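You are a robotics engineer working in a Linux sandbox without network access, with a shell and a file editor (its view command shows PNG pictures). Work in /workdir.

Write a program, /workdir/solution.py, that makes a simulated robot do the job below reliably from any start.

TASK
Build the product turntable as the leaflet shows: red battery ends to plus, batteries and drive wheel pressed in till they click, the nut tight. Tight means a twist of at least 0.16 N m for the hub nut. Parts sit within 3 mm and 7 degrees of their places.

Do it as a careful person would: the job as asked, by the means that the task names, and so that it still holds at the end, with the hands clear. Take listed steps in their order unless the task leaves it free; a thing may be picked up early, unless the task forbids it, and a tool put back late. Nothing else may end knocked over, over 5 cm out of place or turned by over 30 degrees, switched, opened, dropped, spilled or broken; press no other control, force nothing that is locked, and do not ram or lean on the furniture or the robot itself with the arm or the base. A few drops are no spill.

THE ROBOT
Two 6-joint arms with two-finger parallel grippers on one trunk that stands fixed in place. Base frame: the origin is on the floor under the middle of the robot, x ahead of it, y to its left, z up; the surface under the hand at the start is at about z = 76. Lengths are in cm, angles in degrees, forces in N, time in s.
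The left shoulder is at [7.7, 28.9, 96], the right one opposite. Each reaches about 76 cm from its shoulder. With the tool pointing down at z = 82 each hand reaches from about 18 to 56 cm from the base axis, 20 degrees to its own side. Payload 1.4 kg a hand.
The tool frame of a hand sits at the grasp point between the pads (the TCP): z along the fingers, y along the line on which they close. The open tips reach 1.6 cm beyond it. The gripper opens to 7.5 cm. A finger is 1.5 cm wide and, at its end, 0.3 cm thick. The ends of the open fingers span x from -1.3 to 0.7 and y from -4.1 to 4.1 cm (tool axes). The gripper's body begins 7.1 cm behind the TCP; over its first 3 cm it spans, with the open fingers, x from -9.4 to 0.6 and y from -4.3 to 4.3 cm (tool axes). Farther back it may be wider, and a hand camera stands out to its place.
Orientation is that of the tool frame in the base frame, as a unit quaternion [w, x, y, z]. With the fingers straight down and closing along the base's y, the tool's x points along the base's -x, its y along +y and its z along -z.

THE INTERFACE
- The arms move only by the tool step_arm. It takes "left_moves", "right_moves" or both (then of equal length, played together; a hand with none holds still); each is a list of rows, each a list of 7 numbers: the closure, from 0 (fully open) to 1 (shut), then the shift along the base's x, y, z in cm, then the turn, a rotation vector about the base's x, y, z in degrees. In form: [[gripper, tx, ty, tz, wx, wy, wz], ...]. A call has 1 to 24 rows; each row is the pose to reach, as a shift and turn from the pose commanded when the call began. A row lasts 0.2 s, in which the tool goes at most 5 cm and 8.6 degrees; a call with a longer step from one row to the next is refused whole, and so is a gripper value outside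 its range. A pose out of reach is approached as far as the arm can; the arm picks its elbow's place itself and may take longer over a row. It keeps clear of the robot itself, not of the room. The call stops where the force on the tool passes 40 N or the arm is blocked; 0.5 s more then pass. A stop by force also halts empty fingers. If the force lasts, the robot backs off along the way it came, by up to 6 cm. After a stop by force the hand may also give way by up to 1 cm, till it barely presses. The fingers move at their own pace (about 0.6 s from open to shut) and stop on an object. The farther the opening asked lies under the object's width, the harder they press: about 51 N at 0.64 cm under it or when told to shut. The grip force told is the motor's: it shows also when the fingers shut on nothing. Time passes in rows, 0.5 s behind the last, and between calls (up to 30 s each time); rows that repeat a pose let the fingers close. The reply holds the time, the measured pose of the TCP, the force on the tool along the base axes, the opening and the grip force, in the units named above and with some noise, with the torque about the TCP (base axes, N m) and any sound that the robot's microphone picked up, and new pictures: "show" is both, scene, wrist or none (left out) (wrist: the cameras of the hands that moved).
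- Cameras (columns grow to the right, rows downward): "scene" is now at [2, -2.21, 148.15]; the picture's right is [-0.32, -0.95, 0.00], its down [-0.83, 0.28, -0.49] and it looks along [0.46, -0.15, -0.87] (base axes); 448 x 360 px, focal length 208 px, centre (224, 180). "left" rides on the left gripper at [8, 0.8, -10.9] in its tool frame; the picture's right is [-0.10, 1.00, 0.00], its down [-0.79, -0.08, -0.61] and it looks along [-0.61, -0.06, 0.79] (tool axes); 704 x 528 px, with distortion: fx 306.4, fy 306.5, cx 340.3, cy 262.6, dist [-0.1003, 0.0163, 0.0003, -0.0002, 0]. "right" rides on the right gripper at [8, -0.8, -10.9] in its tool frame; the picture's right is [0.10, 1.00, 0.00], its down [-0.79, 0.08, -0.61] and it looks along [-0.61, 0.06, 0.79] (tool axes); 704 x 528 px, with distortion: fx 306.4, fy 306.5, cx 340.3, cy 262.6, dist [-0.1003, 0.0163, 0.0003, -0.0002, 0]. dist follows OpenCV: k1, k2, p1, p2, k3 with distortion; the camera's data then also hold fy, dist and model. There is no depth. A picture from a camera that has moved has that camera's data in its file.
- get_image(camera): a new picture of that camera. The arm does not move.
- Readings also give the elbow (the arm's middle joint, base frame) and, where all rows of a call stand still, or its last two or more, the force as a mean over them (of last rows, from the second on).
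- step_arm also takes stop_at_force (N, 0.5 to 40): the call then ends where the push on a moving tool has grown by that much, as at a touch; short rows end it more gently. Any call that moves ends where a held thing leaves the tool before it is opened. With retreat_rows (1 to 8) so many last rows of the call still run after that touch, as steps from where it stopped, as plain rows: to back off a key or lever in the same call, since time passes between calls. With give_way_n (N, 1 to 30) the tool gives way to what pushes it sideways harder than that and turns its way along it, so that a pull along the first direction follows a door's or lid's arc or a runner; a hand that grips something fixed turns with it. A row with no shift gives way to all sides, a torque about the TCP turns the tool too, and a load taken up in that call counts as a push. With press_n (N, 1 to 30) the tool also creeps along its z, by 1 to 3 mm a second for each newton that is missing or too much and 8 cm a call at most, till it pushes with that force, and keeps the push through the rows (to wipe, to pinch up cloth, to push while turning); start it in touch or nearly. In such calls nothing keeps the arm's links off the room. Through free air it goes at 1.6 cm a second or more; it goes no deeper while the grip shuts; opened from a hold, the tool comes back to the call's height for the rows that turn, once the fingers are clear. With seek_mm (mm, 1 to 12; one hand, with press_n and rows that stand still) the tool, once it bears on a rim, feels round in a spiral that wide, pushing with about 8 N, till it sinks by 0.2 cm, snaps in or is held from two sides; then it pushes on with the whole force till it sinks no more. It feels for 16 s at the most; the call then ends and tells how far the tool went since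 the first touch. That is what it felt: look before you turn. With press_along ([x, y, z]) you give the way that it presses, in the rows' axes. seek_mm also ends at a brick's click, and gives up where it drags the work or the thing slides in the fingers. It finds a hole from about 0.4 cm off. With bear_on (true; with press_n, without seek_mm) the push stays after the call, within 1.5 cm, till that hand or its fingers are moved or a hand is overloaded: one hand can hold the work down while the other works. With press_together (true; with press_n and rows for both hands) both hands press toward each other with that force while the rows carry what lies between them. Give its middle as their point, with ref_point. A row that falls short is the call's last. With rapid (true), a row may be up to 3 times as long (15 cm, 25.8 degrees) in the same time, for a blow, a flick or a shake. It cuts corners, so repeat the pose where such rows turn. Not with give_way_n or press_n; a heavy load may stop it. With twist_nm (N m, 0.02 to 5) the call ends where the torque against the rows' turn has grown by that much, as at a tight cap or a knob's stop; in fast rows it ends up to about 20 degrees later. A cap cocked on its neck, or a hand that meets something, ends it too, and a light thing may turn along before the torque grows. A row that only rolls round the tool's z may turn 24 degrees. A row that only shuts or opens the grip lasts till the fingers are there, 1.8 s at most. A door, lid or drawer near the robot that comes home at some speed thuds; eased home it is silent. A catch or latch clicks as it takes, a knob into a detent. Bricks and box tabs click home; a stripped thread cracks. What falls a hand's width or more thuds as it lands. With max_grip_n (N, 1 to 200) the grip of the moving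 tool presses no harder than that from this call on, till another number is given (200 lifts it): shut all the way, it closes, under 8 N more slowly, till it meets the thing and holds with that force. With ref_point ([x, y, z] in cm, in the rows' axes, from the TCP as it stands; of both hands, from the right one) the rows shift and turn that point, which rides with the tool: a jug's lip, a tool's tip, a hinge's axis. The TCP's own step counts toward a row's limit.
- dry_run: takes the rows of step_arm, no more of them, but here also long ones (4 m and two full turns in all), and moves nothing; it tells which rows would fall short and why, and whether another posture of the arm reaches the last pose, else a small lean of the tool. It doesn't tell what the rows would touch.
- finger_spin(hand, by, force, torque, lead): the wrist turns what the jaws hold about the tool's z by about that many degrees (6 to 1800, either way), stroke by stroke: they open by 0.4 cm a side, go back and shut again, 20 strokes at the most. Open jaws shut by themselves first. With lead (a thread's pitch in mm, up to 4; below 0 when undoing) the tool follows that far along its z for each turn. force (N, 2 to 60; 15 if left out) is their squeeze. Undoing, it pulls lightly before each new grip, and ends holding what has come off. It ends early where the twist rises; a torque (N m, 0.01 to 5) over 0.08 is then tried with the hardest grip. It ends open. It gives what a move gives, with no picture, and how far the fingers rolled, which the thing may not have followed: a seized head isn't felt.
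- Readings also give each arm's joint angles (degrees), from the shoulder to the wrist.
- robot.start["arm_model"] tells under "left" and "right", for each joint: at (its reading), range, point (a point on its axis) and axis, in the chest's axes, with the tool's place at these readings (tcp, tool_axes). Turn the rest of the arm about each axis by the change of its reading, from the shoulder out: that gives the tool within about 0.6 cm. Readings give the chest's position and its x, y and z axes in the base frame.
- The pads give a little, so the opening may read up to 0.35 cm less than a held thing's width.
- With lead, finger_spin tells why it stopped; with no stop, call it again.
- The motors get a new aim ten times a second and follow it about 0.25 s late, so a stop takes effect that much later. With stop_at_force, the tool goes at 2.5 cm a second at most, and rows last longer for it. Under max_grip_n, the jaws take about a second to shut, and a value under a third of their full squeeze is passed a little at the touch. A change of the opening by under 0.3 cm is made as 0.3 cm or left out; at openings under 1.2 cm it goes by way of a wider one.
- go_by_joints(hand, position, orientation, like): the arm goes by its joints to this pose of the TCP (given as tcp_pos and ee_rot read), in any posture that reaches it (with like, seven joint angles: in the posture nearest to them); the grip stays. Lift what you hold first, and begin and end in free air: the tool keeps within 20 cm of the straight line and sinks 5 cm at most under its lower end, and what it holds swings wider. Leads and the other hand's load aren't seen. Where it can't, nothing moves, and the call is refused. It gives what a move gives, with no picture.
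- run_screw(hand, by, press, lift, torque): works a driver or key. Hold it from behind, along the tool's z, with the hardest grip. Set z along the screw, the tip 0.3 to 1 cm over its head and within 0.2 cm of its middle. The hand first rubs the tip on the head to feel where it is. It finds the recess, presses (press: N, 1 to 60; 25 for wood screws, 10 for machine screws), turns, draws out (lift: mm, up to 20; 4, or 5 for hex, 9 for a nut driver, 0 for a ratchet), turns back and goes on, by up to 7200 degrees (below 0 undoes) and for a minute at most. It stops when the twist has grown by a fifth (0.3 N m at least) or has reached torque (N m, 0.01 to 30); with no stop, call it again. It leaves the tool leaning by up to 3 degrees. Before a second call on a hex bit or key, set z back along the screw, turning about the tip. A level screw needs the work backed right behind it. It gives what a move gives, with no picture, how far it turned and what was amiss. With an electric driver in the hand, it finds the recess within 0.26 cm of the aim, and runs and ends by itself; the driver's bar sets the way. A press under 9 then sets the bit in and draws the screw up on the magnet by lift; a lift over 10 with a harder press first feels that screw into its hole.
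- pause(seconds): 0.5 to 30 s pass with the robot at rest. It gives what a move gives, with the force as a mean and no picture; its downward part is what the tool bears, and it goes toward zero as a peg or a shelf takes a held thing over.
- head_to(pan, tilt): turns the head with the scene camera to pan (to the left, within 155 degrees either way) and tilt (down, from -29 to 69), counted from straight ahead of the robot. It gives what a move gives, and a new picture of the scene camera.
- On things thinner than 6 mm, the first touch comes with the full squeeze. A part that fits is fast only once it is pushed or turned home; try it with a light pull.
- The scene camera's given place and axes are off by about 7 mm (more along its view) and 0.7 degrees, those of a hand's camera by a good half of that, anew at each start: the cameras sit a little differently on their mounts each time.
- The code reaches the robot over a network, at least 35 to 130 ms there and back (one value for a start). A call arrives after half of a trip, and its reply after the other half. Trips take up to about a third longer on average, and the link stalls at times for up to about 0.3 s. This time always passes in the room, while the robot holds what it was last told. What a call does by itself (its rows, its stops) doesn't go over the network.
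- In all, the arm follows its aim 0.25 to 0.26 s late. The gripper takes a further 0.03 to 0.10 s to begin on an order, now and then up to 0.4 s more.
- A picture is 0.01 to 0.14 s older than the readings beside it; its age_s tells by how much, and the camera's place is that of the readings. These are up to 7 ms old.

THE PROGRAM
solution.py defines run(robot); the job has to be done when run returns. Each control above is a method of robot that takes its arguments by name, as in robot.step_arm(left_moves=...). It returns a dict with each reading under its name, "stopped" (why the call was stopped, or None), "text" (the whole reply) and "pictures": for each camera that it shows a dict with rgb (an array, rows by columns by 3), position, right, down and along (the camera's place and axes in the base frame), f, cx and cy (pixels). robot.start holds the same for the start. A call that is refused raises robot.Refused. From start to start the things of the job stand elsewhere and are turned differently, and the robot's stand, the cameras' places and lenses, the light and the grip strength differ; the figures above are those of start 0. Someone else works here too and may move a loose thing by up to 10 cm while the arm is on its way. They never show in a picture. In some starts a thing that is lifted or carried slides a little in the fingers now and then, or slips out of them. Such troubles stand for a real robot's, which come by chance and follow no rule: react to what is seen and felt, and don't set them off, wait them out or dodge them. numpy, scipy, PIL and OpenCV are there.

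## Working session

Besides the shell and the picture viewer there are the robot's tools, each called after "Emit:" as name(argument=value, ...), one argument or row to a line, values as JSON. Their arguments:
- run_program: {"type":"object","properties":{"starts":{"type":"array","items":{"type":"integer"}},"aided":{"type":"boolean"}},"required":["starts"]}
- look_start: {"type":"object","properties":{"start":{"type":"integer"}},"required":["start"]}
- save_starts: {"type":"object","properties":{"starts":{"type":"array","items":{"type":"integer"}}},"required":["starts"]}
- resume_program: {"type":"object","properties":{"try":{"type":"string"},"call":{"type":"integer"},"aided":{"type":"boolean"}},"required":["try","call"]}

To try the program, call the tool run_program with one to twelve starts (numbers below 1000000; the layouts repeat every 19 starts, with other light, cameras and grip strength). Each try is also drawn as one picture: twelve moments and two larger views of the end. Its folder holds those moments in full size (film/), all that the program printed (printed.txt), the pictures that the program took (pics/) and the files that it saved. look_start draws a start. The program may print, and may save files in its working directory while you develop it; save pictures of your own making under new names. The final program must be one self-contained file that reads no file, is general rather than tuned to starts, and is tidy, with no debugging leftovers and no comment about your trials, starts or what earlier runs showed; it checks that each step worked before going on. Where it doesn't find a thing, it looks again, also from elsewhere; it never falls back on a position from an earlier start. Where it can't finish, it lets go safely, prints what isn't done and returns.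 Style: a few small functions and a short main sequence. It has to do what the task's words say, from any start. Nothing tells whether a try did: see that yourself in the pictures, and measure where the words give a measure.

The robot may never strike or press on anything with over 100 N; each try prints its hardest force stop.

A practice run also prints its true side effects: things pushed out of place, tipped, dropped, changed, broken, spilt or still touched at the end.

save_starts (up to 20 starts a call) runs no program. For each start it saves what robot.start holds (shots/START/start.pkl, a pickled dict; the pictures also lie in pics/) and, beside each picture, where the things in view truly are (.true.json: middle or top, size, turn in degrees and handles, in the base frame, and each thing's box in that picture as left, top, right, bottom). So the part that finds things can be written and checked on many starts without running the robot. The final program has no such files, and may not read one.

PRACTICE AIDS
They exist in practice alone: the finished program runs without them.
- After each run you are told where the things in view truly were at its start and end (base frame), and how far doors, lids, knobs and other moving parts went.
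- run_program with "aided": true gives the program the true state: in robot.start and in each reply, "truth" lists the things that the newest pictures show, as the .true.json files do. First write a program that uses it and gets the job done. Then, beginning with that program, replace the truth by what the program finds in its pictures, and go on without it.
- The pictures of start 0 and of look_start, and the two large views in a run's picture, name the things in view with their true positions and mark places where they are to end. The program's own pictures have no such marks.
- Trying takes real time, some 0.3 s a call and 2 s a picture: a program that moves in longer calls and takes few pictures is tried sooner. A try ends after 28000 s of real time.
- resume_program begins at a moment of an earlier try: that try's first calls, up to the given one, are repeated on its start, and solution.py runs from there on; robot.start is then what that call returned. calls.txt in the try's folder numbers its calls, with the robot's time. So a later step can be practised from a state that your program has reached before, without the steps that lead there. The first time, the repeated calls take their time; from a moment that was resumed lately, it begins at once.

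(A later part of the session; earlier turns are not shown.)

```bash
cd /workdir; wc -c src/*.py dev.py; cat src/a_geom.py src/d_models.py src/d_sorts.py
```

```text
 2285 src/a_geom.py
 9489 src/b_view.py
 3163 src/c_chain.py
 2662 src/c_gripper.py
 8728 src/d_models.py
 5063 src/d_sorts.py
 9412 src/e_find.py
11887 src/f_arm.py
 3077 src/g_calibrate.py
10048 src/h_bench.py
 4189 src/i_plan.py
12843 src/j_handle.py
 3767 src/k_nut.py
 2699 src/z_main.py
 4195 dev.py
93507 total
from collections import namedtuple
from contextlib import suppress
from copy import copy

import cv2
import numpy as np
from numpy.linalg import inv, norm
from scipy.optimize import least_squares
from scipy.spatial import cKDTree
from scipy.spatial.transform import Rotation

X, Y, Z = np.eye(3)
LEVEL = 76.8  # about the height on which the parts lie
RANDOM = np.random.default_rng(0)


# ---------------------------------------------------------------- geometry

def unit(v):
    v = np.asarray(v, float)
    return v / (norm(v, axis=-1, keepdims=True) + 1e-12)


def dot(a, b):
    return (a * b).sum(-1)


def rot(degrees):
    return cv2.Rodrigues(np.radians(np.asarray(degrees, float)))[0]


def rotvec(R):
    return np.degrees(Rotation.from_matrix(R[:3, :3]).as_rotvec())


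def pose(p=(0, 0, 0), R=np.eye(3)):
    T = np.eye(4)
    T[:3, :3], T[:3, 3] = R, p
    return T


def apply(T, points):
    return np.asarray(points, float) @ T[:3, :3].T + T[:3, 3]


def moved(T, shift):
    T = T.copy()
    T[..., :3, 3] += shift
    return T


def turned(degrees):
    return pose(R=rot(degrees))


def nudged(T, step):
    """T shifted by step[:3] and turned by step[3:] in its own axes."""
    return T @ pose(step[:3], rot(step[3:]))


def gap(A, B):
    """The step that nudges A onto B."""
    D = inv(A) @ B
    return np.r_[D[:3, 3], rotvec(D)]


def angle(a, b):
    return np.degrees(np.arccos(np.clip(dot(unit(a), unit(b)), -1, 1)))


def swing(a, b):
    """The smallest rotation that takes direction a to direction b."""
    axis = np.cross(a, b)
    if norm(axis) < 1e-9:
        axis = np.cross(a, [0.6, 0.64, 0.48])
    return rot(unit(axis) * angle(a, b))


def along(p, axis):
    """A pose at p whose z is the given axis."""
    return pose(p, swing(Z, unit(axis)))


def beyond(points, radius):
    """The level ways by which points lie outside a circle round the origin."""
    points = points * [1, 1, 0]
    return unit(points) * np.maximum(norm(points, axis=-1, keepdims=True) - radius, 0)


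def heading(degrees):
    return rot(Z * degrees)[:, 0]


def ring(radius, z, step):
    turn = np.linspace(0, 2 * np.pi, max(10, min(160, int(2 * np.pi * radius / step))), endpoint=False)
    return np.c_[radius * np.cos(turn), radius * np.sin(turn), z + 0 * turn]


# ---------------------------------------------------------------- the parts

# For each kind of face: how its edges stand out (None: they don't), and the tint that it passes by a threshold.
FACES = {"white": (WHITE, -YELLOW, -0.17), "steel": (ANY, -YELLOW, -0.19),
         "red": (RED, RED, 0.36), "yellow": (YELLOW, YELLOW, 0.46), "gold": (GOLD, YELLOW, 0.42), "teal": (TEAL, -RED, 0.06),
         "brass": (-RED, -RED, -0.55), "dot": (-YELLOW, ANY, -1), "hole": (DARK, ANY, -1), "hollow": (TEAL + DARK, ANY, -1), "bore": (ANY, ANY, -1),
         "plain": (ANY, ANY, -1), "unseen": (None, ANY, -1)}


class Shape:
    """A solid of revolution about z. Its profile runs from the bottom to the top as (radius, height, the face that follows)."""

    def __init__(self, key_face, *profile):
        self.key_face = key_face
        self.profile = np.array([p[:2] for p in profile], float)
        self.faces = [p[2] for p in profile[:-1]]
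        self.shiny = "steel" in self.faces
        self.ways = unit(np.diff(self.profile, axis=0))
        self.radius, self.bottom, self.top = self.profile[:, 0].max(), self.profile[0, 1], self.profile[-1, 1]
        self.solids = [drum(a[0] - 0.03, a[1], b[1]) for a, b in zip(self.profile, self.profile[1:]) if a[0] == b[0]]
        self.points = np.vstack([ring(r, z, 0.9) for r, z in self.profile if r > 0])

    def among(self, solids):
        """The same shape, partly hidden by these solids."""
        shape = copy(self)
        shape.solids = self.solids + solids
        return shape

    def resting_height(self, axis):
        """How far the shape's lowest point lies under its middle when its z points this way."""
        return (self.profile @ [norm(axis[:2]), -axis[2]]).max()

    def edges(self, eye):
        found = [e for i in range(len(self.faces)) for e in self._outline(i, eye)]
        found = np.vstack(found + [e for i in range(1, len(self.faces)) for e in self._circle(i, eye)])
        return found[~occluded(found[:, :3], eye, self.solids)]

    def _normals(self, i, points):
        return unit(points * [1, 1, 0]) * self.ways[i, 1] - Z * self.ways[i, 0]

    def _facing(self, i, points, eye):
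        return dot(self._normals(i, points), unit(eye - points))

    def _circle(self, i, eye):
        points = ring(*self.profile[i], 0.2)
        out = unit(points * [1, 1, 0])
        back, on = (out * r + Z * z for r, z in (-self.ways[i - 1], self.ways[i]))
        before, after = self._facing(i - 1, points, eye), self._facing(i, points, eye)
        below, above = (FACES[face][0] for face in self.faces[i - 1:i + 1])
        cases = [((before > 0) & (after <= 0), back, below), ((after > 0) & (before <= 0), on, above)]
        if self.faces[i - 1] != self.faces[i] and below is not None and above is not None:
            cases.append(((before > 0.15) & (after > 0.15), on, (above - below) / max(1, norm(above - below))))
        return [edge(points, np.cross(Z, out), way, colour)[seen] for seen, way, colour in cases if colour is not None]

    def _outline(self, i, eye):
        (r0, z0), (r1, z1), (dr, dz), colour = self.profile[i], self.profile[i + 1], self.ways[i], FACES[self.faces[i]][0]
        cosine = (r0 + dr * (eye[2] - z0) / max(dz, 1e-6)) / max(norm(eye[:2]), 1e-6)
        if colour is None or z1 - z0 < 0.25 or abs(cosine) > 0.98:
            return []
        sides = [heading(np.degrees(np.arctan2(eye[1], eye[0]) + s * np.arccos(cosine))) for s in (1, -1)]
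        return [line_edge(out * r0 + Z * z0, out * r1 + Z * z1, Z * dr - out * dz, colour, 0.16) for out in sides]

    def likeness(self, view, T, key_samples=0):
        """From 0 to 1: how well the picture's colours suit the shape at T, and how much of it and of its key face shows.
        Steel is grey only where it mirrors what is above it."""
        eye, passed, shown = apply(inv(T), view.T[:3, 3]), {}, []
        for i, face in enumerate(self.faces):
            a, b = self.profile[i:i + 2]
            if norm(b - a) > 0.3:
                points = np.vstack([ring(*(a + (b - a) * share), 0.3) for share in (0.3, 0.7)])
                facing = self._facing(i, points, eye)
                grey = (2 * facing[:, None] * self._normals(i, points) - unit(eye - points)) @ T[2, :3] > 0.15
                uv = view.project(apply(T, points[(facing > 0.25) & (grey | (face != "steel")) & ~occluded(points, eye, self.solids)]))
                shown += list(view.shows(uv))
                colours, (_, tint, least) = view.sample(uv[view.shows(uv)]), FACES[face]
                faded = least * np.clip((colours.mean(1) / 70) ** 2, 0.4, 1)
                passed.setdefault(face, []).extend(np.log(colours + 15) @ tint > np.minimum(least, faded))
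        shares = [np.mean(p) / 0.75 for p in passed.values() if len(p) > 5]
        return min(shares + [1, (len(passed[self.key_face]) + 1) / (key_samples + 1)]) * min(1, np.sum(shown) / (0.75 * len(shown) + 1))


BATTERY = Shape("red", (0, -2.5, "plain"), (0.5, -2.5, "white"), (0.7, -2.48, "white"), (0.7, 1.0, "red"), (0.7, 2.38, "red"),
                (0.5, 2.4, "unseen"), (0, 2.4))
MOTOR = Shape("gold", (0, -1.05, "steel"), (1.25, -1.05, "steel"), (1.25, 0.2, "gold"), (1.25, 0.93, "steel"), (1.22, 1.05, "steel"),
              (0.19, 1.05, "plain"), (0.19, 2.1, "plain"), (0, 2.25))
WHEEL = Shape("red", (0, -0.55, "brass"), (0.65, -0.55, "red"), (1.08, -0.55, "red"), (1.35, -0.28, "red"), (1.35, 0.28, "red"),
              (1.08, 0.55, "red"), (0.65, 0.55, "brass"), (0, 0.55))
ROLLER = Shape("yellow", (0, -0.9, "dot"), (0.3, -0.9, "yellow"), (0.88, -0.9, "yellow"), (1, -0.78, "yellow"), (1, 0.78, "yellow"),
               (0.88, 0.9, "yellow"), (0.3, 0.9, "dot"), (0, 0.9))
PLATTER = Shape("white", (0, -1.45, "unseen"), (4.6, -1.45, "unseen"), (4.6, -0.43, "unseen"), (8.5, -0.43, "white"), (8.5, -0.03, "white"),
                (2.2, -0.03, "plain"), (2.2, 1.45, "plain"), (1.2, 1.45, "unseen"), (0.8, 1.45, "white"), (0.63, 1.45, "hole"), (0, 1.45))
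NUT = Shape("steel", (0, -0.75, "bore"), (0.45, -0.75, "steel"), (0.9, -0.75, "plain"), (0.9, -0.25, "steel"), (1.46, -0.25, "plain"),
            (1.46, 0.6, "steel"), (1.32, 0.75, "steel"), (0.43, 0.75, "bore"), (0, 0.75))
PLINTH = Shape("teal", (0, -2.15, "hollow"), (2.26, -2.15, "teal"), (2.7, -2.15, "teal"), (2.7, 2.08, "teal"), (2.63, 2.15, "teal"), (0, 2.15))

BAYS = [pose([-1.2, y, 0]) for y in (2.71, -2.71)]
POCKETS = [pose(heading(turn) * 6.01, rot(Z * turn)) for turn in (61.9, 180, -61.9)]
MOTOR_RING = X * 5.98


class Product:
    """The turntable's base with the parts fitted to it so far. Its x points the way of the batteries' plus ends."""

    def __init__(self):
        self.pose, self.fitted = None, []
        self.solids = [drum(0.6, 0, 6.3), drum(0.42, 0, 7.7), drum(1.6, 0, 1.65, pose(MOTOR_RING))]
        edges = [circle_edge(Z * 2, 8.5, DARK, 0.36), circle_edge(Z * 2, 8.11, DARK, 0.36), circle_edge(Z * 7.9, 0.3, ANY),
                 circle_edge(MOTOR_RING + Z * 1.69, 1.27, DARK), circle_edge(MOTOR_RING + Z * 1.69, 1.6, LIGHT)]
        self.outer_rim = len(edges[0])
        blocks = [(T, 2.59, 2.92, -0.61, 0.61, 2.41) for T in BAYS]
        blocks += [(T, 1.49, 2.11, *y, 1.96) for T in BAYS for y in ((0.75, 1.06), (-1.06, -0.75))]
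        blocks += [block for T in POCKETS for block in ((T, -1.32, 1.32, 1.11, 1.37, 3.52), (T, 1.05, 1.32, -1.11, 1.11, 2.93))]
        for T, *sizes, top in blocks:
            for side in (T, T @ turned(Z * 180)):
                self.solids.append(box(*sizes, 0, top, side))
                edges.append(placed(side, rectangle_edge(*sizes, top, LIGHT)))
        for T in BAYS:
            edges += [placed(T, rectangle_edge(-2.3, 0.72, -0.56, 0.56, 1.25, WHITE)), placed(T, rectangle_edge(0.72, 2.3, -0.51, 0.51, 1.25, RED))]
        self.solids += [box(-1.32, 1.32, -1.37, 1.37, 0, 2.5, T) for T in POCKETS]
        self.bare_edges = np.vstack(edges)
        self.bare_points = np.vstack([self.bare_edges[::2, :3]] + [ring(0.6, z, 1) for z in np.arange(2, 8.5, 0.98)])

    def edges(self, eye):
        found, solids = self.bare_edges, self.solids + [s for shape, T in self.fitted for s in solids_at(T, shape.solids)]
        near_rim = (np.arange(len(found)) < self.outer_rim) & (((eye - found[:, :3]) * found[:, 6:9]).sum(1) < 0)
        found = np.vstack([found[~near_rim]] + [placed(T, shape.edges(apply(inv(T), eye))) for shape, T in self.fitted if shape is PLATTER])
        return found[~occluded(found[:, :3], eye, solids)]

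    def covered(self):
        return any(shape is PLATTER for shape, _ in self.fitted)

    def points(self):
        return apply(self.pose, np.vstack([self.bare_points] + [apply(T, shape.points) for shape, T in self.fitted]))


# ---------------------------------------------------------------- how each kind of part is found, held and fitted

# The patch of colour by which a part is first noticed: where it lies along the part's axis and over the table, and how far off it may lead.
Mark = namedtuple("Mark", "colour radius offset height slide least candidates")
Grip = namedtuple("Grip", "T width side cost")
# postures: the ways that its axis may point as it lies about. rests: those in which it may be let go; from a leaning one it tips over.
Kind = namedtuple("Kind", "name shape mark postures grips rests reversible squeeze", defaults=[200])
# funnel: pairs of how far a part misses its seat and how high over it it is held up then. press: the most N that a click takes.
# side: the only side by which it can be held in there. play: how far it can move sideways once it is over the stud.
# doubt: how far off it may be seen, across and along the camera's ray.
Seat = namedtuple("Seat", "kind T funnel press side play doubt", defaults=[0, None, np.inf, (0.08, 0.22)])
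UPRIGHT, HEAD_FIRST, FOOT_FIRST, BY_ENDS = np.eye(4), turned(Y * 90), turned(Y * -90), turned(X * 90)


def grips(side, width, depth, leans, shifts=(0,), cost=0):
    """Tool poses in a part's axes that come from one side, with the fingertips' lowest corner depth beyond the part's middle."""
    found = []
    for lean in sorted({sign * lean for lean in leans for sign in (1, -1)}):
        R, sign = rot(Y * lean) @ DOWN, -1 if lean > 0 else 1
        corner = X * sign * -max(0.3, TIP_HALF - abs(lean) / 60) - Z * depth
        for shift in shifts:
            found.append(Grip(side @ pose(corner + X * shift - R @ [sign * TIP_HALF, 0, TIP], R), width, side, cost + abs(shift)))
    return found


def flat(step, circle=360):
    return [heading(turn) for turn in range(0, circle, step)]


def leaning(degrees, step):
    return [rot(Z * turn) @ rot(Y * degrees) @ Z for turn in range(0, 360, step)]


BATTERIES = Kind("battery", BATTERY, Mark(RED, 0.7, 1.7, 0.7, 0.5, 0.08, 6), flat(15),
                 [g for side in (HEAD_FIRST, FOOT_FIRST) for g in grips(side, 1.4, 0.42, (0, 10, 20, 30, 38, 45, 51), (0, 0.4, -0.4))]
                 + [g for skew in (0, 13, -13, 26, -26) for g in grips(BY_ENDS @ turned(Z * skew), 5.1, 0.42, (0, 38, 45, 51), cost=2 + abs(skew) / 8)],
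                 flat(30), False)
MOTORS = Kind("motor", MOTOR, Mark(GOLD, 0.6, 0.55, 1.2, 1.4, 0.08, 8), [Z] + leaning(28, 60) + flat(24),
              grips(UPRIGHT, 2.5, -0.15, (0, 12, 24, 35)) + grips(UPRIGHT, 2.5, 0.4, (0, 12, 24, 35))
              + [g for side in (HEAD_FIRST, FOOT_FIRST) for g in grips(side, 2.5, 0.6, (0, 12, 24, 35))],
              [Z] + leaning(20, 45) + flat(45), False)
WHEELS = Kind("drive wheel", WHEEL, Mark(RED, 1.4, 0, 0.55, 0.8, 0.06, 5), [Z], grips(UPRIGHT, 2.7, 0.3, (0, 8, 16, 24, 32)), [Z], True)
ROLLERS = Kind("roller", ROLLER, Mark(YELLOW, 1.0, 0, 1.0, 0.5, 0.08, 7), [Z] + flat(20, 180),
               grips(BY_ENDS, 1.8, 0.15, (0, 18, 34)) + grips(UPRIGHT, 2.0, 0.45, (0, 12, 24, 35, 44, 51), cost=1)
               + grips(HEAD_FIRST, 2.0, 0.55, (0, 12, 24, 35), cost=1), flat(30, 180) + leaning(70, 30), True)
PLATTERS = Kind("platter", PLATTER, Mark(WHITE, 8.5, 0, 1.45, 4, 0.08, 2), [Z], grips(UPRIGHT, 4.4, -0.25, (0, 8, 16, 24, 32)), [Z], False)
NUTS = Kind("hub nut", NUT, Mark(DARK, 0.42, 0.75, 1.4, 0.8, 0.14, 14), [Z, -Z] + leaning(34, 45) + flat(30),
            grips(UPRIGHT, 2.95, 0.55, (0, 8, 16, 24, 32, 40, 48)) + grips(turned(X * 180), 2.95, 0.55, (0, 20, 38, 50)), [Z] + leaning(20, 45) + flat(45), False)
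PLINTHS = Kind("plinth", PLINTH, Mark(TEAL, 2.7, 0, 2.15, 2.5, 0.08, 3), [Z, -Z] + flat(30),
               grips(UPRIGHT, 5.4, 0.5, (0, 10, 20, 30, 38, 45, 51, 57, 63))
               + [g for side in (HEAD_FIRST, FOOT_FIRST) for g in grips(side, 5.4, 0.7, (0, 20, 38, 50), cost=1)],
               [Z] + leaning(20, 45) + flat(45), False, 35)
# The parts in the order in which they are told apart: the plainest to see first.
PARTS = [PLATTERS, PLINTHS, WHEELS, BATTERIES, BATTERIES, ROLLERS, ROLLERS, ROLLERS, MOTORS, NUTS]
# The leaflet's steps.
SEATS = [*(Seat(BATTERIES, bay @ pose(Z * 1.95, rot(Y * 90)), [(0.13, 0.45), (0.16, 1.15)], press=20) for bay in BAYS),
         Seat(MOTORS, pose(MOTOR_RING + Z * 1.8), [(0.13, 0), (0.15, 0.87)]),
         Seat(WHEELS, pose(MOTOR_RING + Z * 3.7), [(0.16, 0.1), (0.2, 0.8), (0.35, 0.95)], press=28),
         *(Seat(ROLLERS, pocket @ pose(Z * 3.4, rot(Y * 90)), [(0.22, 0.05), (0.25, 0.55)], side=BY_ENDS) for pocket in POCKETS),
         Seat(PLATTERS, pose(Z * 4.9), [(0.08, 0), (0.1, 2.15), (0.5, 2.15), (0.6, 3.7)], play=0.25, doubt=(0.18, 0.22)),
         Seat(NUTS, pose(Z * 8.0), [(0.14, 0), (0.17, 0.67)], doubt=(0.08, 0.45)),
         Seat(PLINTHS, pose(Z * 7.02), [(0.16, 0), (0.2, 1.48), (0.8, 1.48), (0.9, 3.2)])]


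class Part:
    def __init__(self, kind):
        self.kind, self.shape, self.pose = kind, kind.shape, None

    def points(self):
        return apply(self.pose, self.shape.points)
```

Emit:
resume_program(
  try="037_start113",
  call=708,
  aided=true,
)

```text
start 113: the program ran to its end; ended at 1358 s after 87 calls; force stops 0; side effects: none; picture: runs/038_start113/film.png
truly, at the start (base frame, cm): turntable base middle [40.5, -11.8, 80.7], turned -90.0 degrees; roller middle [59.3, 2.2, 77.0], turned 91.0 degrees; roller middle [36.2, -3.1, 77.8], turned -171.0 degrees; roller middle [39.5, 8.6, 77.7], turned -178.0 degrees; motor middle [26.7, 13.0, 78.0], turned 123.0 degrees; platter middle [34.6, -35.1, 78.2], turned 35.0 degrees; plinth middle [52.8, -27.3, 78.9], turned -53.0 degrees; battery middle [33.1, 11.8, 77.5], turned 112.0 degrees; battery middle [54.9, -14.2, 77.5], turned -129.0 degrees; drive wheel middle [39.0, 12.1, 77.3], turned 1.0 degrees; hub nut middle [56.6, 14.8, 77.1], turned 105.0 degrees; birch work board middle [42.5, -14.0, 76.4], turned -90.0 degrees; ribbed parts board middle [41.5, 3.2, 77.2], turned -90.0 degrees; demonstration ear block middle [56.5, 38.4, 78.1], turned -90.0 degrees
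truly, at the end (base frame, cm): turntable base middle [40.3, -11.5, 80.7], turned -99.0 degrees; motor middle [39.4, -17.4, 79.2], turned 28.0 degrees; platter middle [40.3, -11.6, 81.7], turned 146.0 degrees; plinth middle [40.4, -11.6, 83.8], turned -78.0 degrees; demonstration ear block middle [56.5, 38.4, 78.1], turned -90.0 degrees; birch work board middle [42.5, -14.0, 76.4], turned -90.0 degrees; table tripod middle [60.1, -67.8, 94.2], turned -90.0 degrees; mobile phone middle [55.3, -75.5, 108.4], turned -112.0 degrees; pocket camera middle [60.0, -70.1, 109.4], turned -112.0 degrees; camera swivel arm middle [60.6, -68.5, 114.3], turned to -0.0 degrees (shut -90.0, open 90.0)
truly, parts that move: right mouse button slides from 0 (shut) to 1 (open) mm: -0 at the start, -0 to -0 on the way, -0 at the end; mouse wheel turns from 0 (shut) to 360 (open) degrees: -0 at the start, -0 to -0 on the way, -0 at the end; camera swivel arm turns from -90 (shut) to 90 (open) degrees: -0 at the start, -0 to -0 on the way, -0 at the end
The turntable is built.
```

```bash
cd /workdir; cat src/b_view.py src/c_chain.py src/c_gripper.py src/e_find.py
```

```text
# ---------------------------------------------------------------- pictures and edge fitting

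# A colour is the RGB direction in which a face stands out from what lies around it.
LIGHT, DARK, ANY = np.full(3, 0.33), np.full(3, -0.33), np.zeros(3)
WHITE, RED, YELLOW, GOLD, TEAL = np.array([[-0.1, 0.3, 0.6], [0.7, -0.6, -0.1], [0.3, 0.4, -0.7], [0.5, 0.15, -0.7], [-0.7, 0.2, 0.5]])


class View:
    """One picture with its lens and the camera's pose T."""

    def __init__(self, picture, gains=1.0):
        self.rgb = picture["rgb"]
        self.smooth = cv2.GaussianBlur((self.rgb * gains).astype(np.float32), (0, 0), 0.6)
        axes = np.array([picture["right"], picture["down"], picture["along"]]).T
        self.T = pose(picture["position"], Rotation.from_matrix(axes).as_matrix())
        self.f = np.array([picture["f"], picture.get("fy", picture["f"])])
        self.centre = np.array([picture["cx"], picture["cy"]])
        self.k = picture.get("dist", (0.0, 0.0))
        self.hidden = np.zeros(self.rgb.shape[:2], np.uint8)

    def _bulge(self, xy):
        r2 = np.minimum((xy ** 2).sum(-1, keepdims=True), 4.0)
        return 1 + self.k[0] * r2 + self.k[1] * r2 ** 2

    def pixels(self, in_camera):
        xy = in_camera[..., :2] / np.maximum(in_camera[..., 2:], 0.2)
        return xy * self._bulge(xy) * self.f + self.centre

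    def project(self, points):
        return self.pixels(apply(inv(self.T), points))

    def rays(self, uv):
        xy = bent = (np.asarray(uv, float) - self.centre) / self.f
        for _ in range(8):
            xy = bent / self._bulge(xy)
        return unit(np.concatenate([xy, np.ones_like(xy[..., :1])], -1)) @ self.T[:3, :3].T

    def at_height(self, uv, z):
        ray, eye = self.rays(uv), self.T[:3, 3]
        return eye + ray * (z - eye[2]) / np.minimum(ray[..., 2:], -1e-3)

    def shows(self, uv, border=4):
        height, width = self.hidden.shape
        u, v = np.clip(np.rint(np.moveaxis(uv, -1, 0)), -1, 9999).astype(int)
        inside = (u >= border) & (u < width - border) & (v >= border) & (v < height - border)
        return inside & (self.hidden[v.clip(0, height - 1), u.clip(0, width - 1)] == 0)

    def sample(self, uv, image=None):
        image = self.smooth if image is None else image
        flat = np.asarray(uv, np.float32).reshape(-1, 2)
        grid = np.resize(flat, (len(flat) // 512 + 1, 512, 2))
        values = cv2.remap(image, grid, None, cv2.INTER_LINEAR, borderMode=cv2.BORDER_REPLICATE)
        return values.reshape(-1, *image.shape[2:])[:len(flat)].reshape(*np.shape(uv)[:-1], *image.shape[2:])

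    def hide(self, points, margin=3):
        hull = cv2.convexHull(np.rint(self.project(points).clip(-3000, 3000)).astype(np.int32))
        cv2.fillConvexPoly(self.hidden, hull, 1)
        cv2.polylines(self.hidden, [hull], True, 1, 2 * margin + 1)


def edge(points, tangent, inward, contrast):
    """Edge samples as rows of: point, tangent, way into the face, the face's colour against its outside."""
    return np.hstack(np.broadcast_arrays(np.atleast_2d(points), tangent, inward, contrast)).astype(float)


def line_edge(a, b, inward, contrast, step=0.2):
    a, b = np.asarray(a, float), np.asarray(b, float)
    count = max(1, round(norm(b - a) / step) - 1)
    return edge(np.linspace(a, b, count + 2)[1:-1], unit(b - a), inward, contrast)


def circle_edge(centre, radius, contrast, step=0.25):
    turn = np.linspace(0, 2 * np.pi, max(12, int(2 * np.pi * radius / step)), endpoint=False)
    out = np.c_[np.cos(turn), np.sin(turn), 0 * turn]
    return edge(centre + radius * out, np.cross(Z, out), -out, contrast)


def rectangle_edge(x0, x1, y0, y1, z, contrast):
    return np.vstack([line_edge([x0, y0, z], [x1, y0, z], Y, contrast), line_edge([x0, y1, z], [x1, y1, z], -Y, contrast),
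                      line_edge([x0, y0, z], [x0, y1, z], X, contrast), line_edge([x1, y0, z], [x1, y1, z], -X, contrast)])


def placed(T, edges):
    R = T[:3, :3].T
    return np.hstack([apply(T, edges[:, :3]), edges[:, 3:6] @ R, edges[:, 6:9] @ R, edges[:, 9:]])


def box(x0, x1, y0, y1, z0, z1, T=np.eye(4)):
    """A solid as (pose of its middle, half sizes, whether it is round about its z)."""
    low, high = np.array([x0, y0, z0]), np.array([x1, y1, z1])
    return T @ pose((low + high) / 2), abs(high - low) / 2, False


def drum(radius, z0, z1, T=np.eye(4)):
    return T @ pose(Z * (z0 + z1) / 2), np.array([radius, radius, (z1 - z0) / 2]), True


def solids_at(T, solids):
    return [(T @ S, half, is_round) for S, half, is_round in solids]


def occluded(points, eye, solids):
    """Which points the solids hide from the eye."""
    result = np.zeros(len(points), bool)
    for T, half, is_round in solids:
        start = (points - T[:3, 3]) @ T[:3, :3]
        way = unit((eye - points) @ T[:3, :3]) + 1e-9
        ends = np.sort([(-half - start) / way, (half - start) / way], axis=0)
        near, far = ends[0].max(1), ends[1].min(1)
        if is_round:
            a, b = (way[:, :2] ** 2).sum(1), (way * start)[:, :2].sum(1)
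            root = np.sqrt(np.maximum(b * b - a * ((start[:, :2] ** 2).sum(1) - half[0] ** 2), 0))
            near, far = np.maximum(near, (-b - root) / a), np.minimum(far, (-b + root) / a)
        result |= far > np.maximum(near, 0) + 0.1
    return result


def in_picture(view, T, edges):
    """Pixels of the edge samples, their inward normals, and which of them can be seen."""
    edges = placed(inv(view.T) @ T, edges)
    uv = view.pixels(edges[:, :3])
    tangent = unit(view.pixels(edges[:, :3] + 0.01 * edges[:, 3:6]) - uv)
    normal = tangent[:, ::-1] * [1, -1]
    normal *= np.sign(((view.pixels(edges[:, :3] + 0.01 * edges[:, 6:9]) - uv) * normal).sum(1))[:, None]
    return uv, normal, view.shows(uv) & (edges[:, 2] > 2)


def edge_response(view, uv, normal, contrast, offsets):
    """How strongly each sample's edge shows at each offset along its normal."""
    spots = uv[:, None] + np.r_[offsets[0] - 1, offsets[0] - 0.5, offsets, offsets[-1] + 0.5, offsets[-1] + 1][:, None] * normal[:, None]
    side = (normal[:, ::-1] * [1, -1])[:, None]
    profile = sum(view.sample(spots + k * side) for k in (-1.2, 0, 1.2)) / 3
    rise = profile[:, 4:] - profile[:, :-4]
    return np.where(contrast.any(1)[:, None], (rise * contrast[:, None]).sum(2), norm(rise, axis=2) / 1.73)


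def match_edges(view, T, edges, reach):
    """For the samples that show: their points, the pixels found, the normals and a weight."""
    uv, normal, seen = in_picture(view, T, edges)
    uv, normal, edges = uv[seen], normal[seen], edges[seen]
    offsets = np.arange(-reach, reach + 0.25, 0.5)
    response = edge_response(view, uv, normal, edges[:, 9:], offsets)
    before, here, after = response[:, :-2], response[:, 1:-1], response[:, 2:]
    peaks = np.where((here >= before) & (here > after) & (here > 3), here, 0)
    pick = np.arange(len(uv)), (np.sqrt(peaks) * np.exp(-0.5 * (offsets[1:-1] / reach) ** 2)).argmax(1)
    curve = np.minimum(before[pick] - 2 * here[pick] + after[pick], -1e-6)
    shift = offsets[1:-1][pick[1]] + np.clip(0.25 * (before[pick] - after[pick]) / curve, -0.5, 0.5)
    return edges[:, :3], uv + shift[:, None] * normal, normal, peaks[pick] / (peaks[pick] + 10)


def fit_pose(views, model, T, slack, reaches=(6, 4, 3, 2, 2), prior=None):
    """Fit a model's edges to the pictures. slack: how far each part of the pose may leave the prior.
    Returns the pose and the share of the visible edge samples that lie on a clear edge of the picture."""
    prior, slack = T if prior is None else prior, np.asarray(slack, float)
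    for reach in reaches:
        found = [(v, *match_edges(v, T, model(apply(inv(T), v.T[:3, 3])), reach)) for v in views]
        weight = np.concatenate([f[4] for f in found])
        if len(weight) < 8:
            return T, 0.0

        def misfit(T):
            return np.concatenate([((v.project(apply(T, p)) - uv) * n).sum(1) for v, p, uv, n, _ in found])

        for _ in range(3):
            error = misfit(T)
            J = np.array([misfit(nudged(T, s)) - error for s in np.eye(6) * 0.01]).T / 0.01
            w = weight / (1 + (error / (0.25 * reach)) ** 2)
            step = np.linalg.solve(J.T * w @ J + np.diag(slack ** -2), gap(T, prior) / slack ** 2 - J.T @ (w * error))
            T = nudged(T, step)
    return T, float(np.mean(np.exp(-(misfit(T) / 1.1) ** 4) * np.minimum(weight / 0.55, 1) ** 2))


def best_shift(view, T, edges, reach):
    """The shift of the whole outline in the picture that lays it best on the picture's edges, and its score."""
    uv, normal, seen = in_picture(view, T, edges)
    keep = np.flatnonzero(seen)[::max(1, seen.sum() // 250)]
    if len(keep) < 8:
        return np.zeros(2), 0.0
    steps = np.arange(-reach, reach + 1, 2.0)
    shifts = np.stack(np.meshgrid(steps, steps), -1).reshape(-1, 1, 2)
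    rise = view.sample(uv[keep] + shifts + 1.5 * normal[keep]) - view.sample(uv[keep] + shifts - 1.5 * normal[keep])
    contrast = edges[keep, 9:]
    response = np.where(contrast.any(1), (rise * contrast).sum(2), norm(rise, axis=2) / 1.73)
    score = (np.tanh(response / 25) * view.shows(uv[keep] + shifts)).mean(1)
    return shifts[score.argmax(), 0], score.max()


def slid(view, T, shift):
    """T turned about the camera so that it appears shifted by so many pixels."""
    eye, uv = view.T[:3, 3], view.project(T[:3, 3])
    return pose(eye, swing(view.rays(uv), view.rays(uv + shift))) @ pose(-eye) @ T


# ---------------------------------------------------------------- the arms

JOINTS = [0, 1, 3, 4, 5, 6]


class Chain:
    """Forward and inverse kinematics of one arm: a turn, three parallel pitches, a wrist yaw and a roll."""

    def __init__(self, start, side):
        model, chest = start["arm_model"][side], np.array(start["chest position"])
        self.rest, self.limits = np.array(model["at"])[JOINTS], np.array(model["range"])[JOINTS]
        self.points, self.axes = np.array(model["point"])[JOINTS] + chest, unit(np.array(model["axis"])[JOINTS])
        self.tool = pose(model["tcp"] + chest, Rotation.from_matrix(np.array(model["tool_axes"]).T).as_matrix())
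        self.foot = self.points[0]
        wrist = self.points[5] + self.axes[5] * ((self.points[4] - self.points[5]) @ self.axes[5])
        self.wrist_in_tool = apply(inv(self.tool), wrist)
        self.axes_in_tool = self.axes @ self.tool[:3, :3]
        out = np.cross(self.axes[1], Z)
        self.bearing = np.arctan2(out[1], out[0])
        self.links = np.diff([0] + [p[2] + 1j * ((p - self.foot) @ out) for p in (*self.points[1:4], wrist)])
        self.yaw_axis = self.axes[4, 2] + 1j * (self.axes[4] @ out)
        self.limits[2, 0] = max(self.limits[2, 0], self.rest[2] - np.degrees(np.angle(self.links[2] / self.links[1])) + 14)
        self.hand = np.sign(self.axes[4] @ np.cross(self.axes[1], self.axes[5]))

    def forward(self, q):
        T = np.eye(4)
        for point, axis, turn in zip(self.points, self.axes, q - self.rest):
            R = rot(axis * turn)
            T = T @ pose(point - R @ point, R)
        return T @ self.tool

    def inverse(self, T):
        """Joint angles for one tool pose or a stack of them; the elbow is stretched where a pose is out of reach."""
        R = T[..., :3, :3]
        wrist = R @ self.wrist_in_tool + T[..., :3, 3] - self.foot * [1, 1, 0]
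        out, roll_axis, carried = unit(wrist * [1, 1, 0]), R @ self.axes_in_tool[5], R @ self.axes_in_tool[4]
        across = np.cross(Z, out)
        yaw_axis = self.hand * unit(np.cross(across, roll_axis))
        pitch = np.angle((yaw_axis[..., 2] + 1j * dot(yaw_axis, out)) / self.yaw_axis)
        shoulder, upper, fore, hand = self.links
        span = wrist[..., 2] + 1j * dot(wrist, out) - hand * np.exp(1j * pitch) - shoulder
        cosine = (abs(span) ** 2 - abs(upper) ** 2 - abs(fore) ** 2) / (2 * abs(upper * fore))
        elbow = np.arccos(np.clip(cosine, -1, 1)) - np.angle(fore / upper)
        lift = np.angle(span / (upper + fore * np.exp(1j * elbow)))
        turn = np.angle((out[..., 0] + 1j * out[..., 1]) * np.exp(-1j * self.bearing)) * self.axes[0, 2]
        yaw = -self.hand * (np.arcsin(dot(roll_axis, across)) - np.arcsin(self.axes[5] @ self.axes[1]))
        roll = np.arctan2(dot(np.cross(yaw_axis, carried), roll_axis), dot(yaw_axis, carried))
        return (self.rest + np.degrees(np.stack([turn, lift, elbow, pitch - lift - elbow, yaw, roll], -1)) + 180) % 360 - 180

    def room(self, q):
        """How many degrees these joint angles stay off the limits."""
        return np.minimum(q - self.limits[:, 0], self.limits[:, 1] - q).min(-1)


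# ---------------------------------------------------------------- the gripper

DOWN = np.diag([-1.0, 1.0, -1.0])
TIP, TIP_HALF, OPEN = 1.85, 0.76, 7.5
# A finger's outline as its camera sees it, in tool axes, with y counted from the finger's inner face.
FINGER_OUTSIDE = np.array([[0.68, 0.045, 1.6], [0.68, 0.26, 1.6], [0.72, 0.36, 0.9], [0.71, 0.52, 0], [0.7, 0.61, -0.5], [0.73, 0.73, -1.2],
                           [0.73, 1.16, -2.2], [0.73, 1.58, -3.2]])
FINGER_INSIDE = np.array([[-0.81, 0.045, 1.6], [-1.44, 0.045, 1], [-2.27, 0.065, 0], [-3.34, 0.145, -1.2], [-4.43, 0.215, -2.4]])
FINGER_ROOT = np.array([[-0.81, 0.2, 1.6], [0.73, 2.4, -5.4], [0.73, 0, -5.4], [-9, 0, -5.4], [-9, 2, -5.4]])
HAND_BLOCKS = np.array([[[-9.5, -4.8, -22], [1.5, 4.8, -5.6]], [[0, -2.2, -14], [10.2, 2.2, -10.7]]])


def closure_for(width):
    return float(np.clip(1 - width / OPEN, 0, 1))


def finger_points(points, width, side):
    return (points + Y * width / 2) * [1, side, 1]


def block_corners(block):
    return np.array(np.meshgrid(*block.T)).reshape(3, -1).T


def finger_edges(width):
    found = []
    for side in (1, -1):
        outside, inside = (finger_points(p, width, side) for p in (FINGER_OUTSIDE, FINGER_INSIDE))
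        found.append(line_edge(*outside[:2], -Z, DARK, 0.05))
        found += [line_edge(a, b, -side * Y, DARK) for a, b in zip(outside[1:], outside[2:])]
        found += [line_edge(a, b, side * Y, DARK) for a, b in zip(inside, inside[1:])]
    return np.vstack(found)


def finger_solids(width):
    return [box(*span, side * (width / 2 - 0.03), side * (width / 2 + 0.5), -3, tip) for side in (1, -1) for *span, tip in ((-0.85, 0.75, 1.65), (-2.4, -0.85, 0.8))]


def gripper_corners(width):
    finger = np.vstack([[[x, y, TIP] for x in (TIP_HALF, -TIP_HALF) for y in (0, 0.25)], FINGER_OUTSIDE[-1:], FINGER_ROOT[1:]])
    return np.vstack([finger_points(finger, width, side) for side in (1, -1)] + [block_corners(b) for b in HAND_BLOCKS])


def gripper_distance(points, width, opening):
    """About how far points in tool axes lie outside the hand while it closes from the opening to the width."""
    x, y, up = points[..., 0], abs(points[..., 1]), TIP - points[..., 2]
    outer = opening / 2 + np.interp(up, [0, 2.8, 7], [0.2, 0.66, 2.4])
    outside = np.stack([np.maximum(width / 2 - y, y - outer), np.maximum(x - TIP_HALF, -0.74 * (x + TIP_HALF + 0.92 * up)), np.maximum(-up, up - 9)])
    distance = norm(np.maximum(outside, 0), axis=0) + np.minimum(outside.max(0), 0)
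    for low, high in HAND_BLOCKS:
        distance = np.minimum(distance, np.maximum(low - points, points - high).max(-1) - 0.5)
    return distance


# ---------------------------------------------------------------- finding things

Sighting = namedtuple("Sighting", "T quality view")
BOARDS = [(np.array([56, 29]), [1, 0.3, -1]), (np.array([22, 7]), [1, -1.15, 0])]  # sizes and tints


def from_above(view, centre, reach, z, step):
    """The picture laid out on the level z around a centre: points, log colours, and which of them show."""
    steps = np.arange(-reach, reach, step)
    points = np.stack([*np.meshgrid(centre[0] + steps, centre[1] + steps), np.full((len(steps),) * 2, z)], -1)
    local = apply(inv(view.T), points)
    uv = view.pixels(local)
    steep = np.minimum(local[..., 2], view.T[2, 3] - z) > 0.5 * norm(local, axis=2)
    return points, np.log(view.sample(uv) + 15), view.shows(uv) & steep


def spots(view, colour, radius, z, centre, reach, count):
    """The places on the level z where a patch of this colour and radius stands out most."""
    step = np.clip(radius / 4, 0.2, 0.6)
    points, colours, shown = from_above(view, centre, reach, z, step)
    size, shown = radius / step, shown.astype(np.float32)
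    tint = (colours @ colour).astype(np.float32) * shown
    near, far = (cv2.GaussianBlur(tint, (0, 0), s * size) / (cv2.GaussianBlur(shown, (0, 0), s * size) + 1e-4) for s in (0.6, 1.3))
    strength = (near - far) * shown
    peaks = (strength == cv2.dilate(strength, np.ones((int(2 * size) + 3,) * 2))) & (strength > 0.04)
    order = np.argsort(-strength[peaks])[:count]
    return points[peaks][order], strength[peaks][order]


def ranked(view, model, guesses, reach):
    """The guesses, each slid over the picture by up to reach cm to where it suits best; the most promising first."""
    scored = []
    for T in guesses:
        pixels = reach * view.f[0] / norm(T[:3, 3] - view.T[:3, 3])
        shift, score = best_shift(view, T, model(apply(inv(T), view.T[:3, 3])), 2 * round(pixels / 2 + 0.5))
        scored.append((score, slid(view, T, shift)))
    return [T for score, T in sorted(scored, key=lambda entry: -entry[0]) if score > 0.2]


def best_of(fits):
    return max(fits, key=lambda fit: fit[1], default=(None, 0.0))


def fit_part(views, shape, T, slack, **options):
    T, quality = fit_pose(views, shape.edges, T, slack, **options)
    return T, quality * max(shape.likeness(view, T) for view in views)


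def merit(shape, sighting):
    """Of two postures that fit about as well, the one that explains more edges is the better, or else the upright one."""
    return sighting.quality * len(shape.edges(apply(inv(sighting.T), sighting.view.T[:3, 3]))) ** 0.4 * (1 + 0.01 * sighting.T[2, 2])


def sightings(view, kind, centre, reach, level, tries=3):
    """What looks like this kind of part near a centre, lying about on that level."""
    shape, mark, found = kind.shape, kind.mark, []
    places, strengths = spots(view, mark.colour, mark.radius, level + mark.height, centre, reach, mark.candidates)
    for place in [*places[strengths > mark.least], np.r_[centre[:2], level + mark.height]]:
        ray = unit(place - view.T[:3, 3])
        marks = [place + ray * (level + shape.resting_height(axis) + mark.offset * axis[2] - place[2]) / ray[2] for axis in kind.postures]
        guesses = ranked(view, shape.edges, [along(p - mark.offset * axis, axis) for p, axis in zip(marks, kind.postures)], mark.slide)
        fits = [Sighting(*fit_part([view], shape, T, [0.3, 0.3, 0.3, 6, 6, 6], reaches=(4, 3, 2)), view)
                for T in guesses[:tries] if shape.likeness(view, T, 8) > 0.3]
        found += sorted(fits, key=lambda fit: merit(shape, fit))[-1:]
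    return [sighting for sighting in found if sighting.quality > 0.25]


def firmness(sighting):
    """A sighting fixes a place well across its ray and poorly along it."""
    ray = unit((sighting.T - sighting.view.T)[:3, 3])
    return np.eye(3) - 0.7 * np.outer(ray, ray)


def off_ray(sighting, point):
    return norm(firmness(sighting) @ (sighting.T[:3, 3] - point))


def agreed(sighting, others, shape):
    """How well the other sightings bear this one out, and its pose moved to where their rays meet."""
    point = sighting.T[:3, 3]
    for _ in range(2):
        near = sorted((s for s in others if s is sighting or off_ray(s, point) < 0.9 + shape.radius / 4), key=lambda s: -s.quality)
        weights = [firmness(s) @ firmness(s) * s.quality ** 2 for s in near]
        point = np.linalg.solve(sum(weights), sum(W @ s.T[:3, 3] for W, s in zip(weights, near)))
    return sum(s.quality for s in near[:3]) + sighting.quality, pose(point, sighting.T[:3, :3])


def refit(view, shape, T, slide, slack, tilts=()):
    """The pose of a shape that lies within about slide cm of T in the picture, and the quality of that fit."""
    guesses = [T] + ranked(view, shape.edges, [T] + [T @ turned(tilt) for tilt in tilts], slide)[:3]
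    return best_of(fit_part([view], shape, guess, slack, prior=guess, reaches=(4, 3, 2, 2)) for guess in guesses)


def fused(seen, views, shape):
    """The pose that the views bear out best of those in which a part was seen, either end first, and its quality.
    Each view is turned by what it takes for its ray to meet the others."""
    slack, views = [0.3, 0.3, 0.3, 8, 8, 8], [copy(view) for view in views]
    readings = [[Sighting(*refit(view, shape, lead.T @ turned(X * flip), 1.2, slack), view) for view in views] for lead in seen for flip in (0, 180)]
    log('readings', [(round(float(angle(r[0].T[:3, 2], Z))), round(sum(merit(shape, s) for s in r), 1)) for r in readings])
    seen = sorted(max(readings, key=lambda reading: sum(merit(shape, s) for s in reading)), key=lambda s: -s.quality)
    seen = [s for s in seen if s.quality >= 0.6 * seen[0].quality]
    point = agreed(seen[0], seen, shape)[1][:3, 3]
    for sighting in seen:
        eye = sighting.view.T[:3, 3]
        sighting.view.T = pose(eye, swing(sighting.T[:3, 3] - eye, point - eye) @ sighting.view.T[:3, :3])
    return best_of(fit_part([s.view for s in seen], shape, pose(point, T[:3, :3]), slack, reaches=(4, 3, 2, 2)) for T, _, _ in seen)


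def base_spots(view, product, centre, reach):
    """The two places at which a disc of the product's size and colour stands out best from what lies all around it."""
    colour, height = (WHITE, 4.9) if product.covered() else (DARK, 1.5)
    places, _, shown = from_above(view, centre, reach, LEVEL + height, 1)
    places, found = places[shown], []
    inside, outside = (view.project(places[:, None] + np.vstack([ring(r, 0, 2) for r in radii])) for radii in ((3, 5.5, 7.4), (10.2,)))
    inside, outside = (np.where(view.shows(uv), np.log(view.sample(uv) + 15) @ colour, np.nan) for uv in (inside, outside))
    whole = (np.isnan(inside).mean(1) < 0.5) & (np.isnan(outside).mean(1) < 0.55)
    places, inside, outside = places[whole], inside[whole], outside[whole]
    score = np.nanmean(inside, 1) - np.nanmean(outside, 1) + np.nanpercentile(inside, 35, 1) - np.nanpercentile(outside, 70, 1)
    while len(found) < 2 and score.max(initial=0) > 0.3:
        found.append(places[score.argmax()] - Z * height)
        score[norm(places - found[-1], axis=1) < 11] = 0
    return found


def find_base(view, product, guesses, reach):
    """The base's pose in a hand camera's picture, and the quality of that fit."""
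    guesses = [moved(T, (T - view.T)[:3, 3] * farther) for T in guesses for farther in (0, 0.05, -0.05)]
    fit = None, 0.0
    for T in ranked(view, product.edges, guesses, reach)[:4]:
        if fit[1] < 0.7:
            T, quality = fit_pose([view], product.edges, T, [2, 2, 2, 6, 6, 6], (6, 6, 4, 3, 2, 2))
            shown = in_picture(view, T, product.edges(apply(inv(T), view.T[:3, 3])))[2].mean()
            fit = best_of([fit, (T, quality * min(1, shown / 0.45))])
    return fit


def search_base(view, product, centre, reach):
    places = base_spots(view, product, centre, reach)
    return find_base(view, product, [pose(place, rot(Z * turn)) for place in places for turn in range(0, 360, 8)], 1.8)


def find_rectangle(points, tint, size):
    """The pose of the rectangle of this size along whose edges a picture from above has most tint inside against outside."""
    tint, scored = tint.filled(np.ma.median(tint)).astype(np.float32), []
    tint = tint.clip(*np.percentile(tint, (25, 99)))
    for R in (rot(Z * turn) for turn in np.arange(0, 180, 1.5)):
        depth = (size / 2 - abs((points - points.mean((0, 1))) @ R)[..., :2]).min(-1)
        inside, outside = (abs(depth - middle) < 0.7 for middle in (0.7, -0.7))
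        score = cv2.filter2D(tint, -1, inside / inside.sum() - outside / outside.sum(), borderType=cv2.BORDER_REPLICATE)
        scored.append((pose(points.reshape(-1, 3)[score.argmax()], R), score.max()))
    return best_of(scored)[0]


def find_boards(views, centre):
    """Points of the work board with their distance from its edge, and points of the ribbed parts board that lies on it."""
    layers = [from_above(view, centre, 38, LEVEL, 0.4) for view in views]
    colours = np.ma.median(np.ma.array([c for _, c, _ in layers], mask=[np.dstack([~shown] * 3) for _, _, shown in layers]), 0)
    points, spread = layers[0][0], layers[0][0][::3, ::3].reshape(-1, 3)
    depths = [(size / 2 - abs(apply(inv(find_rectangle(points, (colours * tint).sum(2), size)), spread))[:, :2]).min(1) for size, tint in BOARDS]
    return (spread[depths[0] > 0], depths[0][depths[0] > 0]), spread[depths[1] > 0] + Z * 0.6
```

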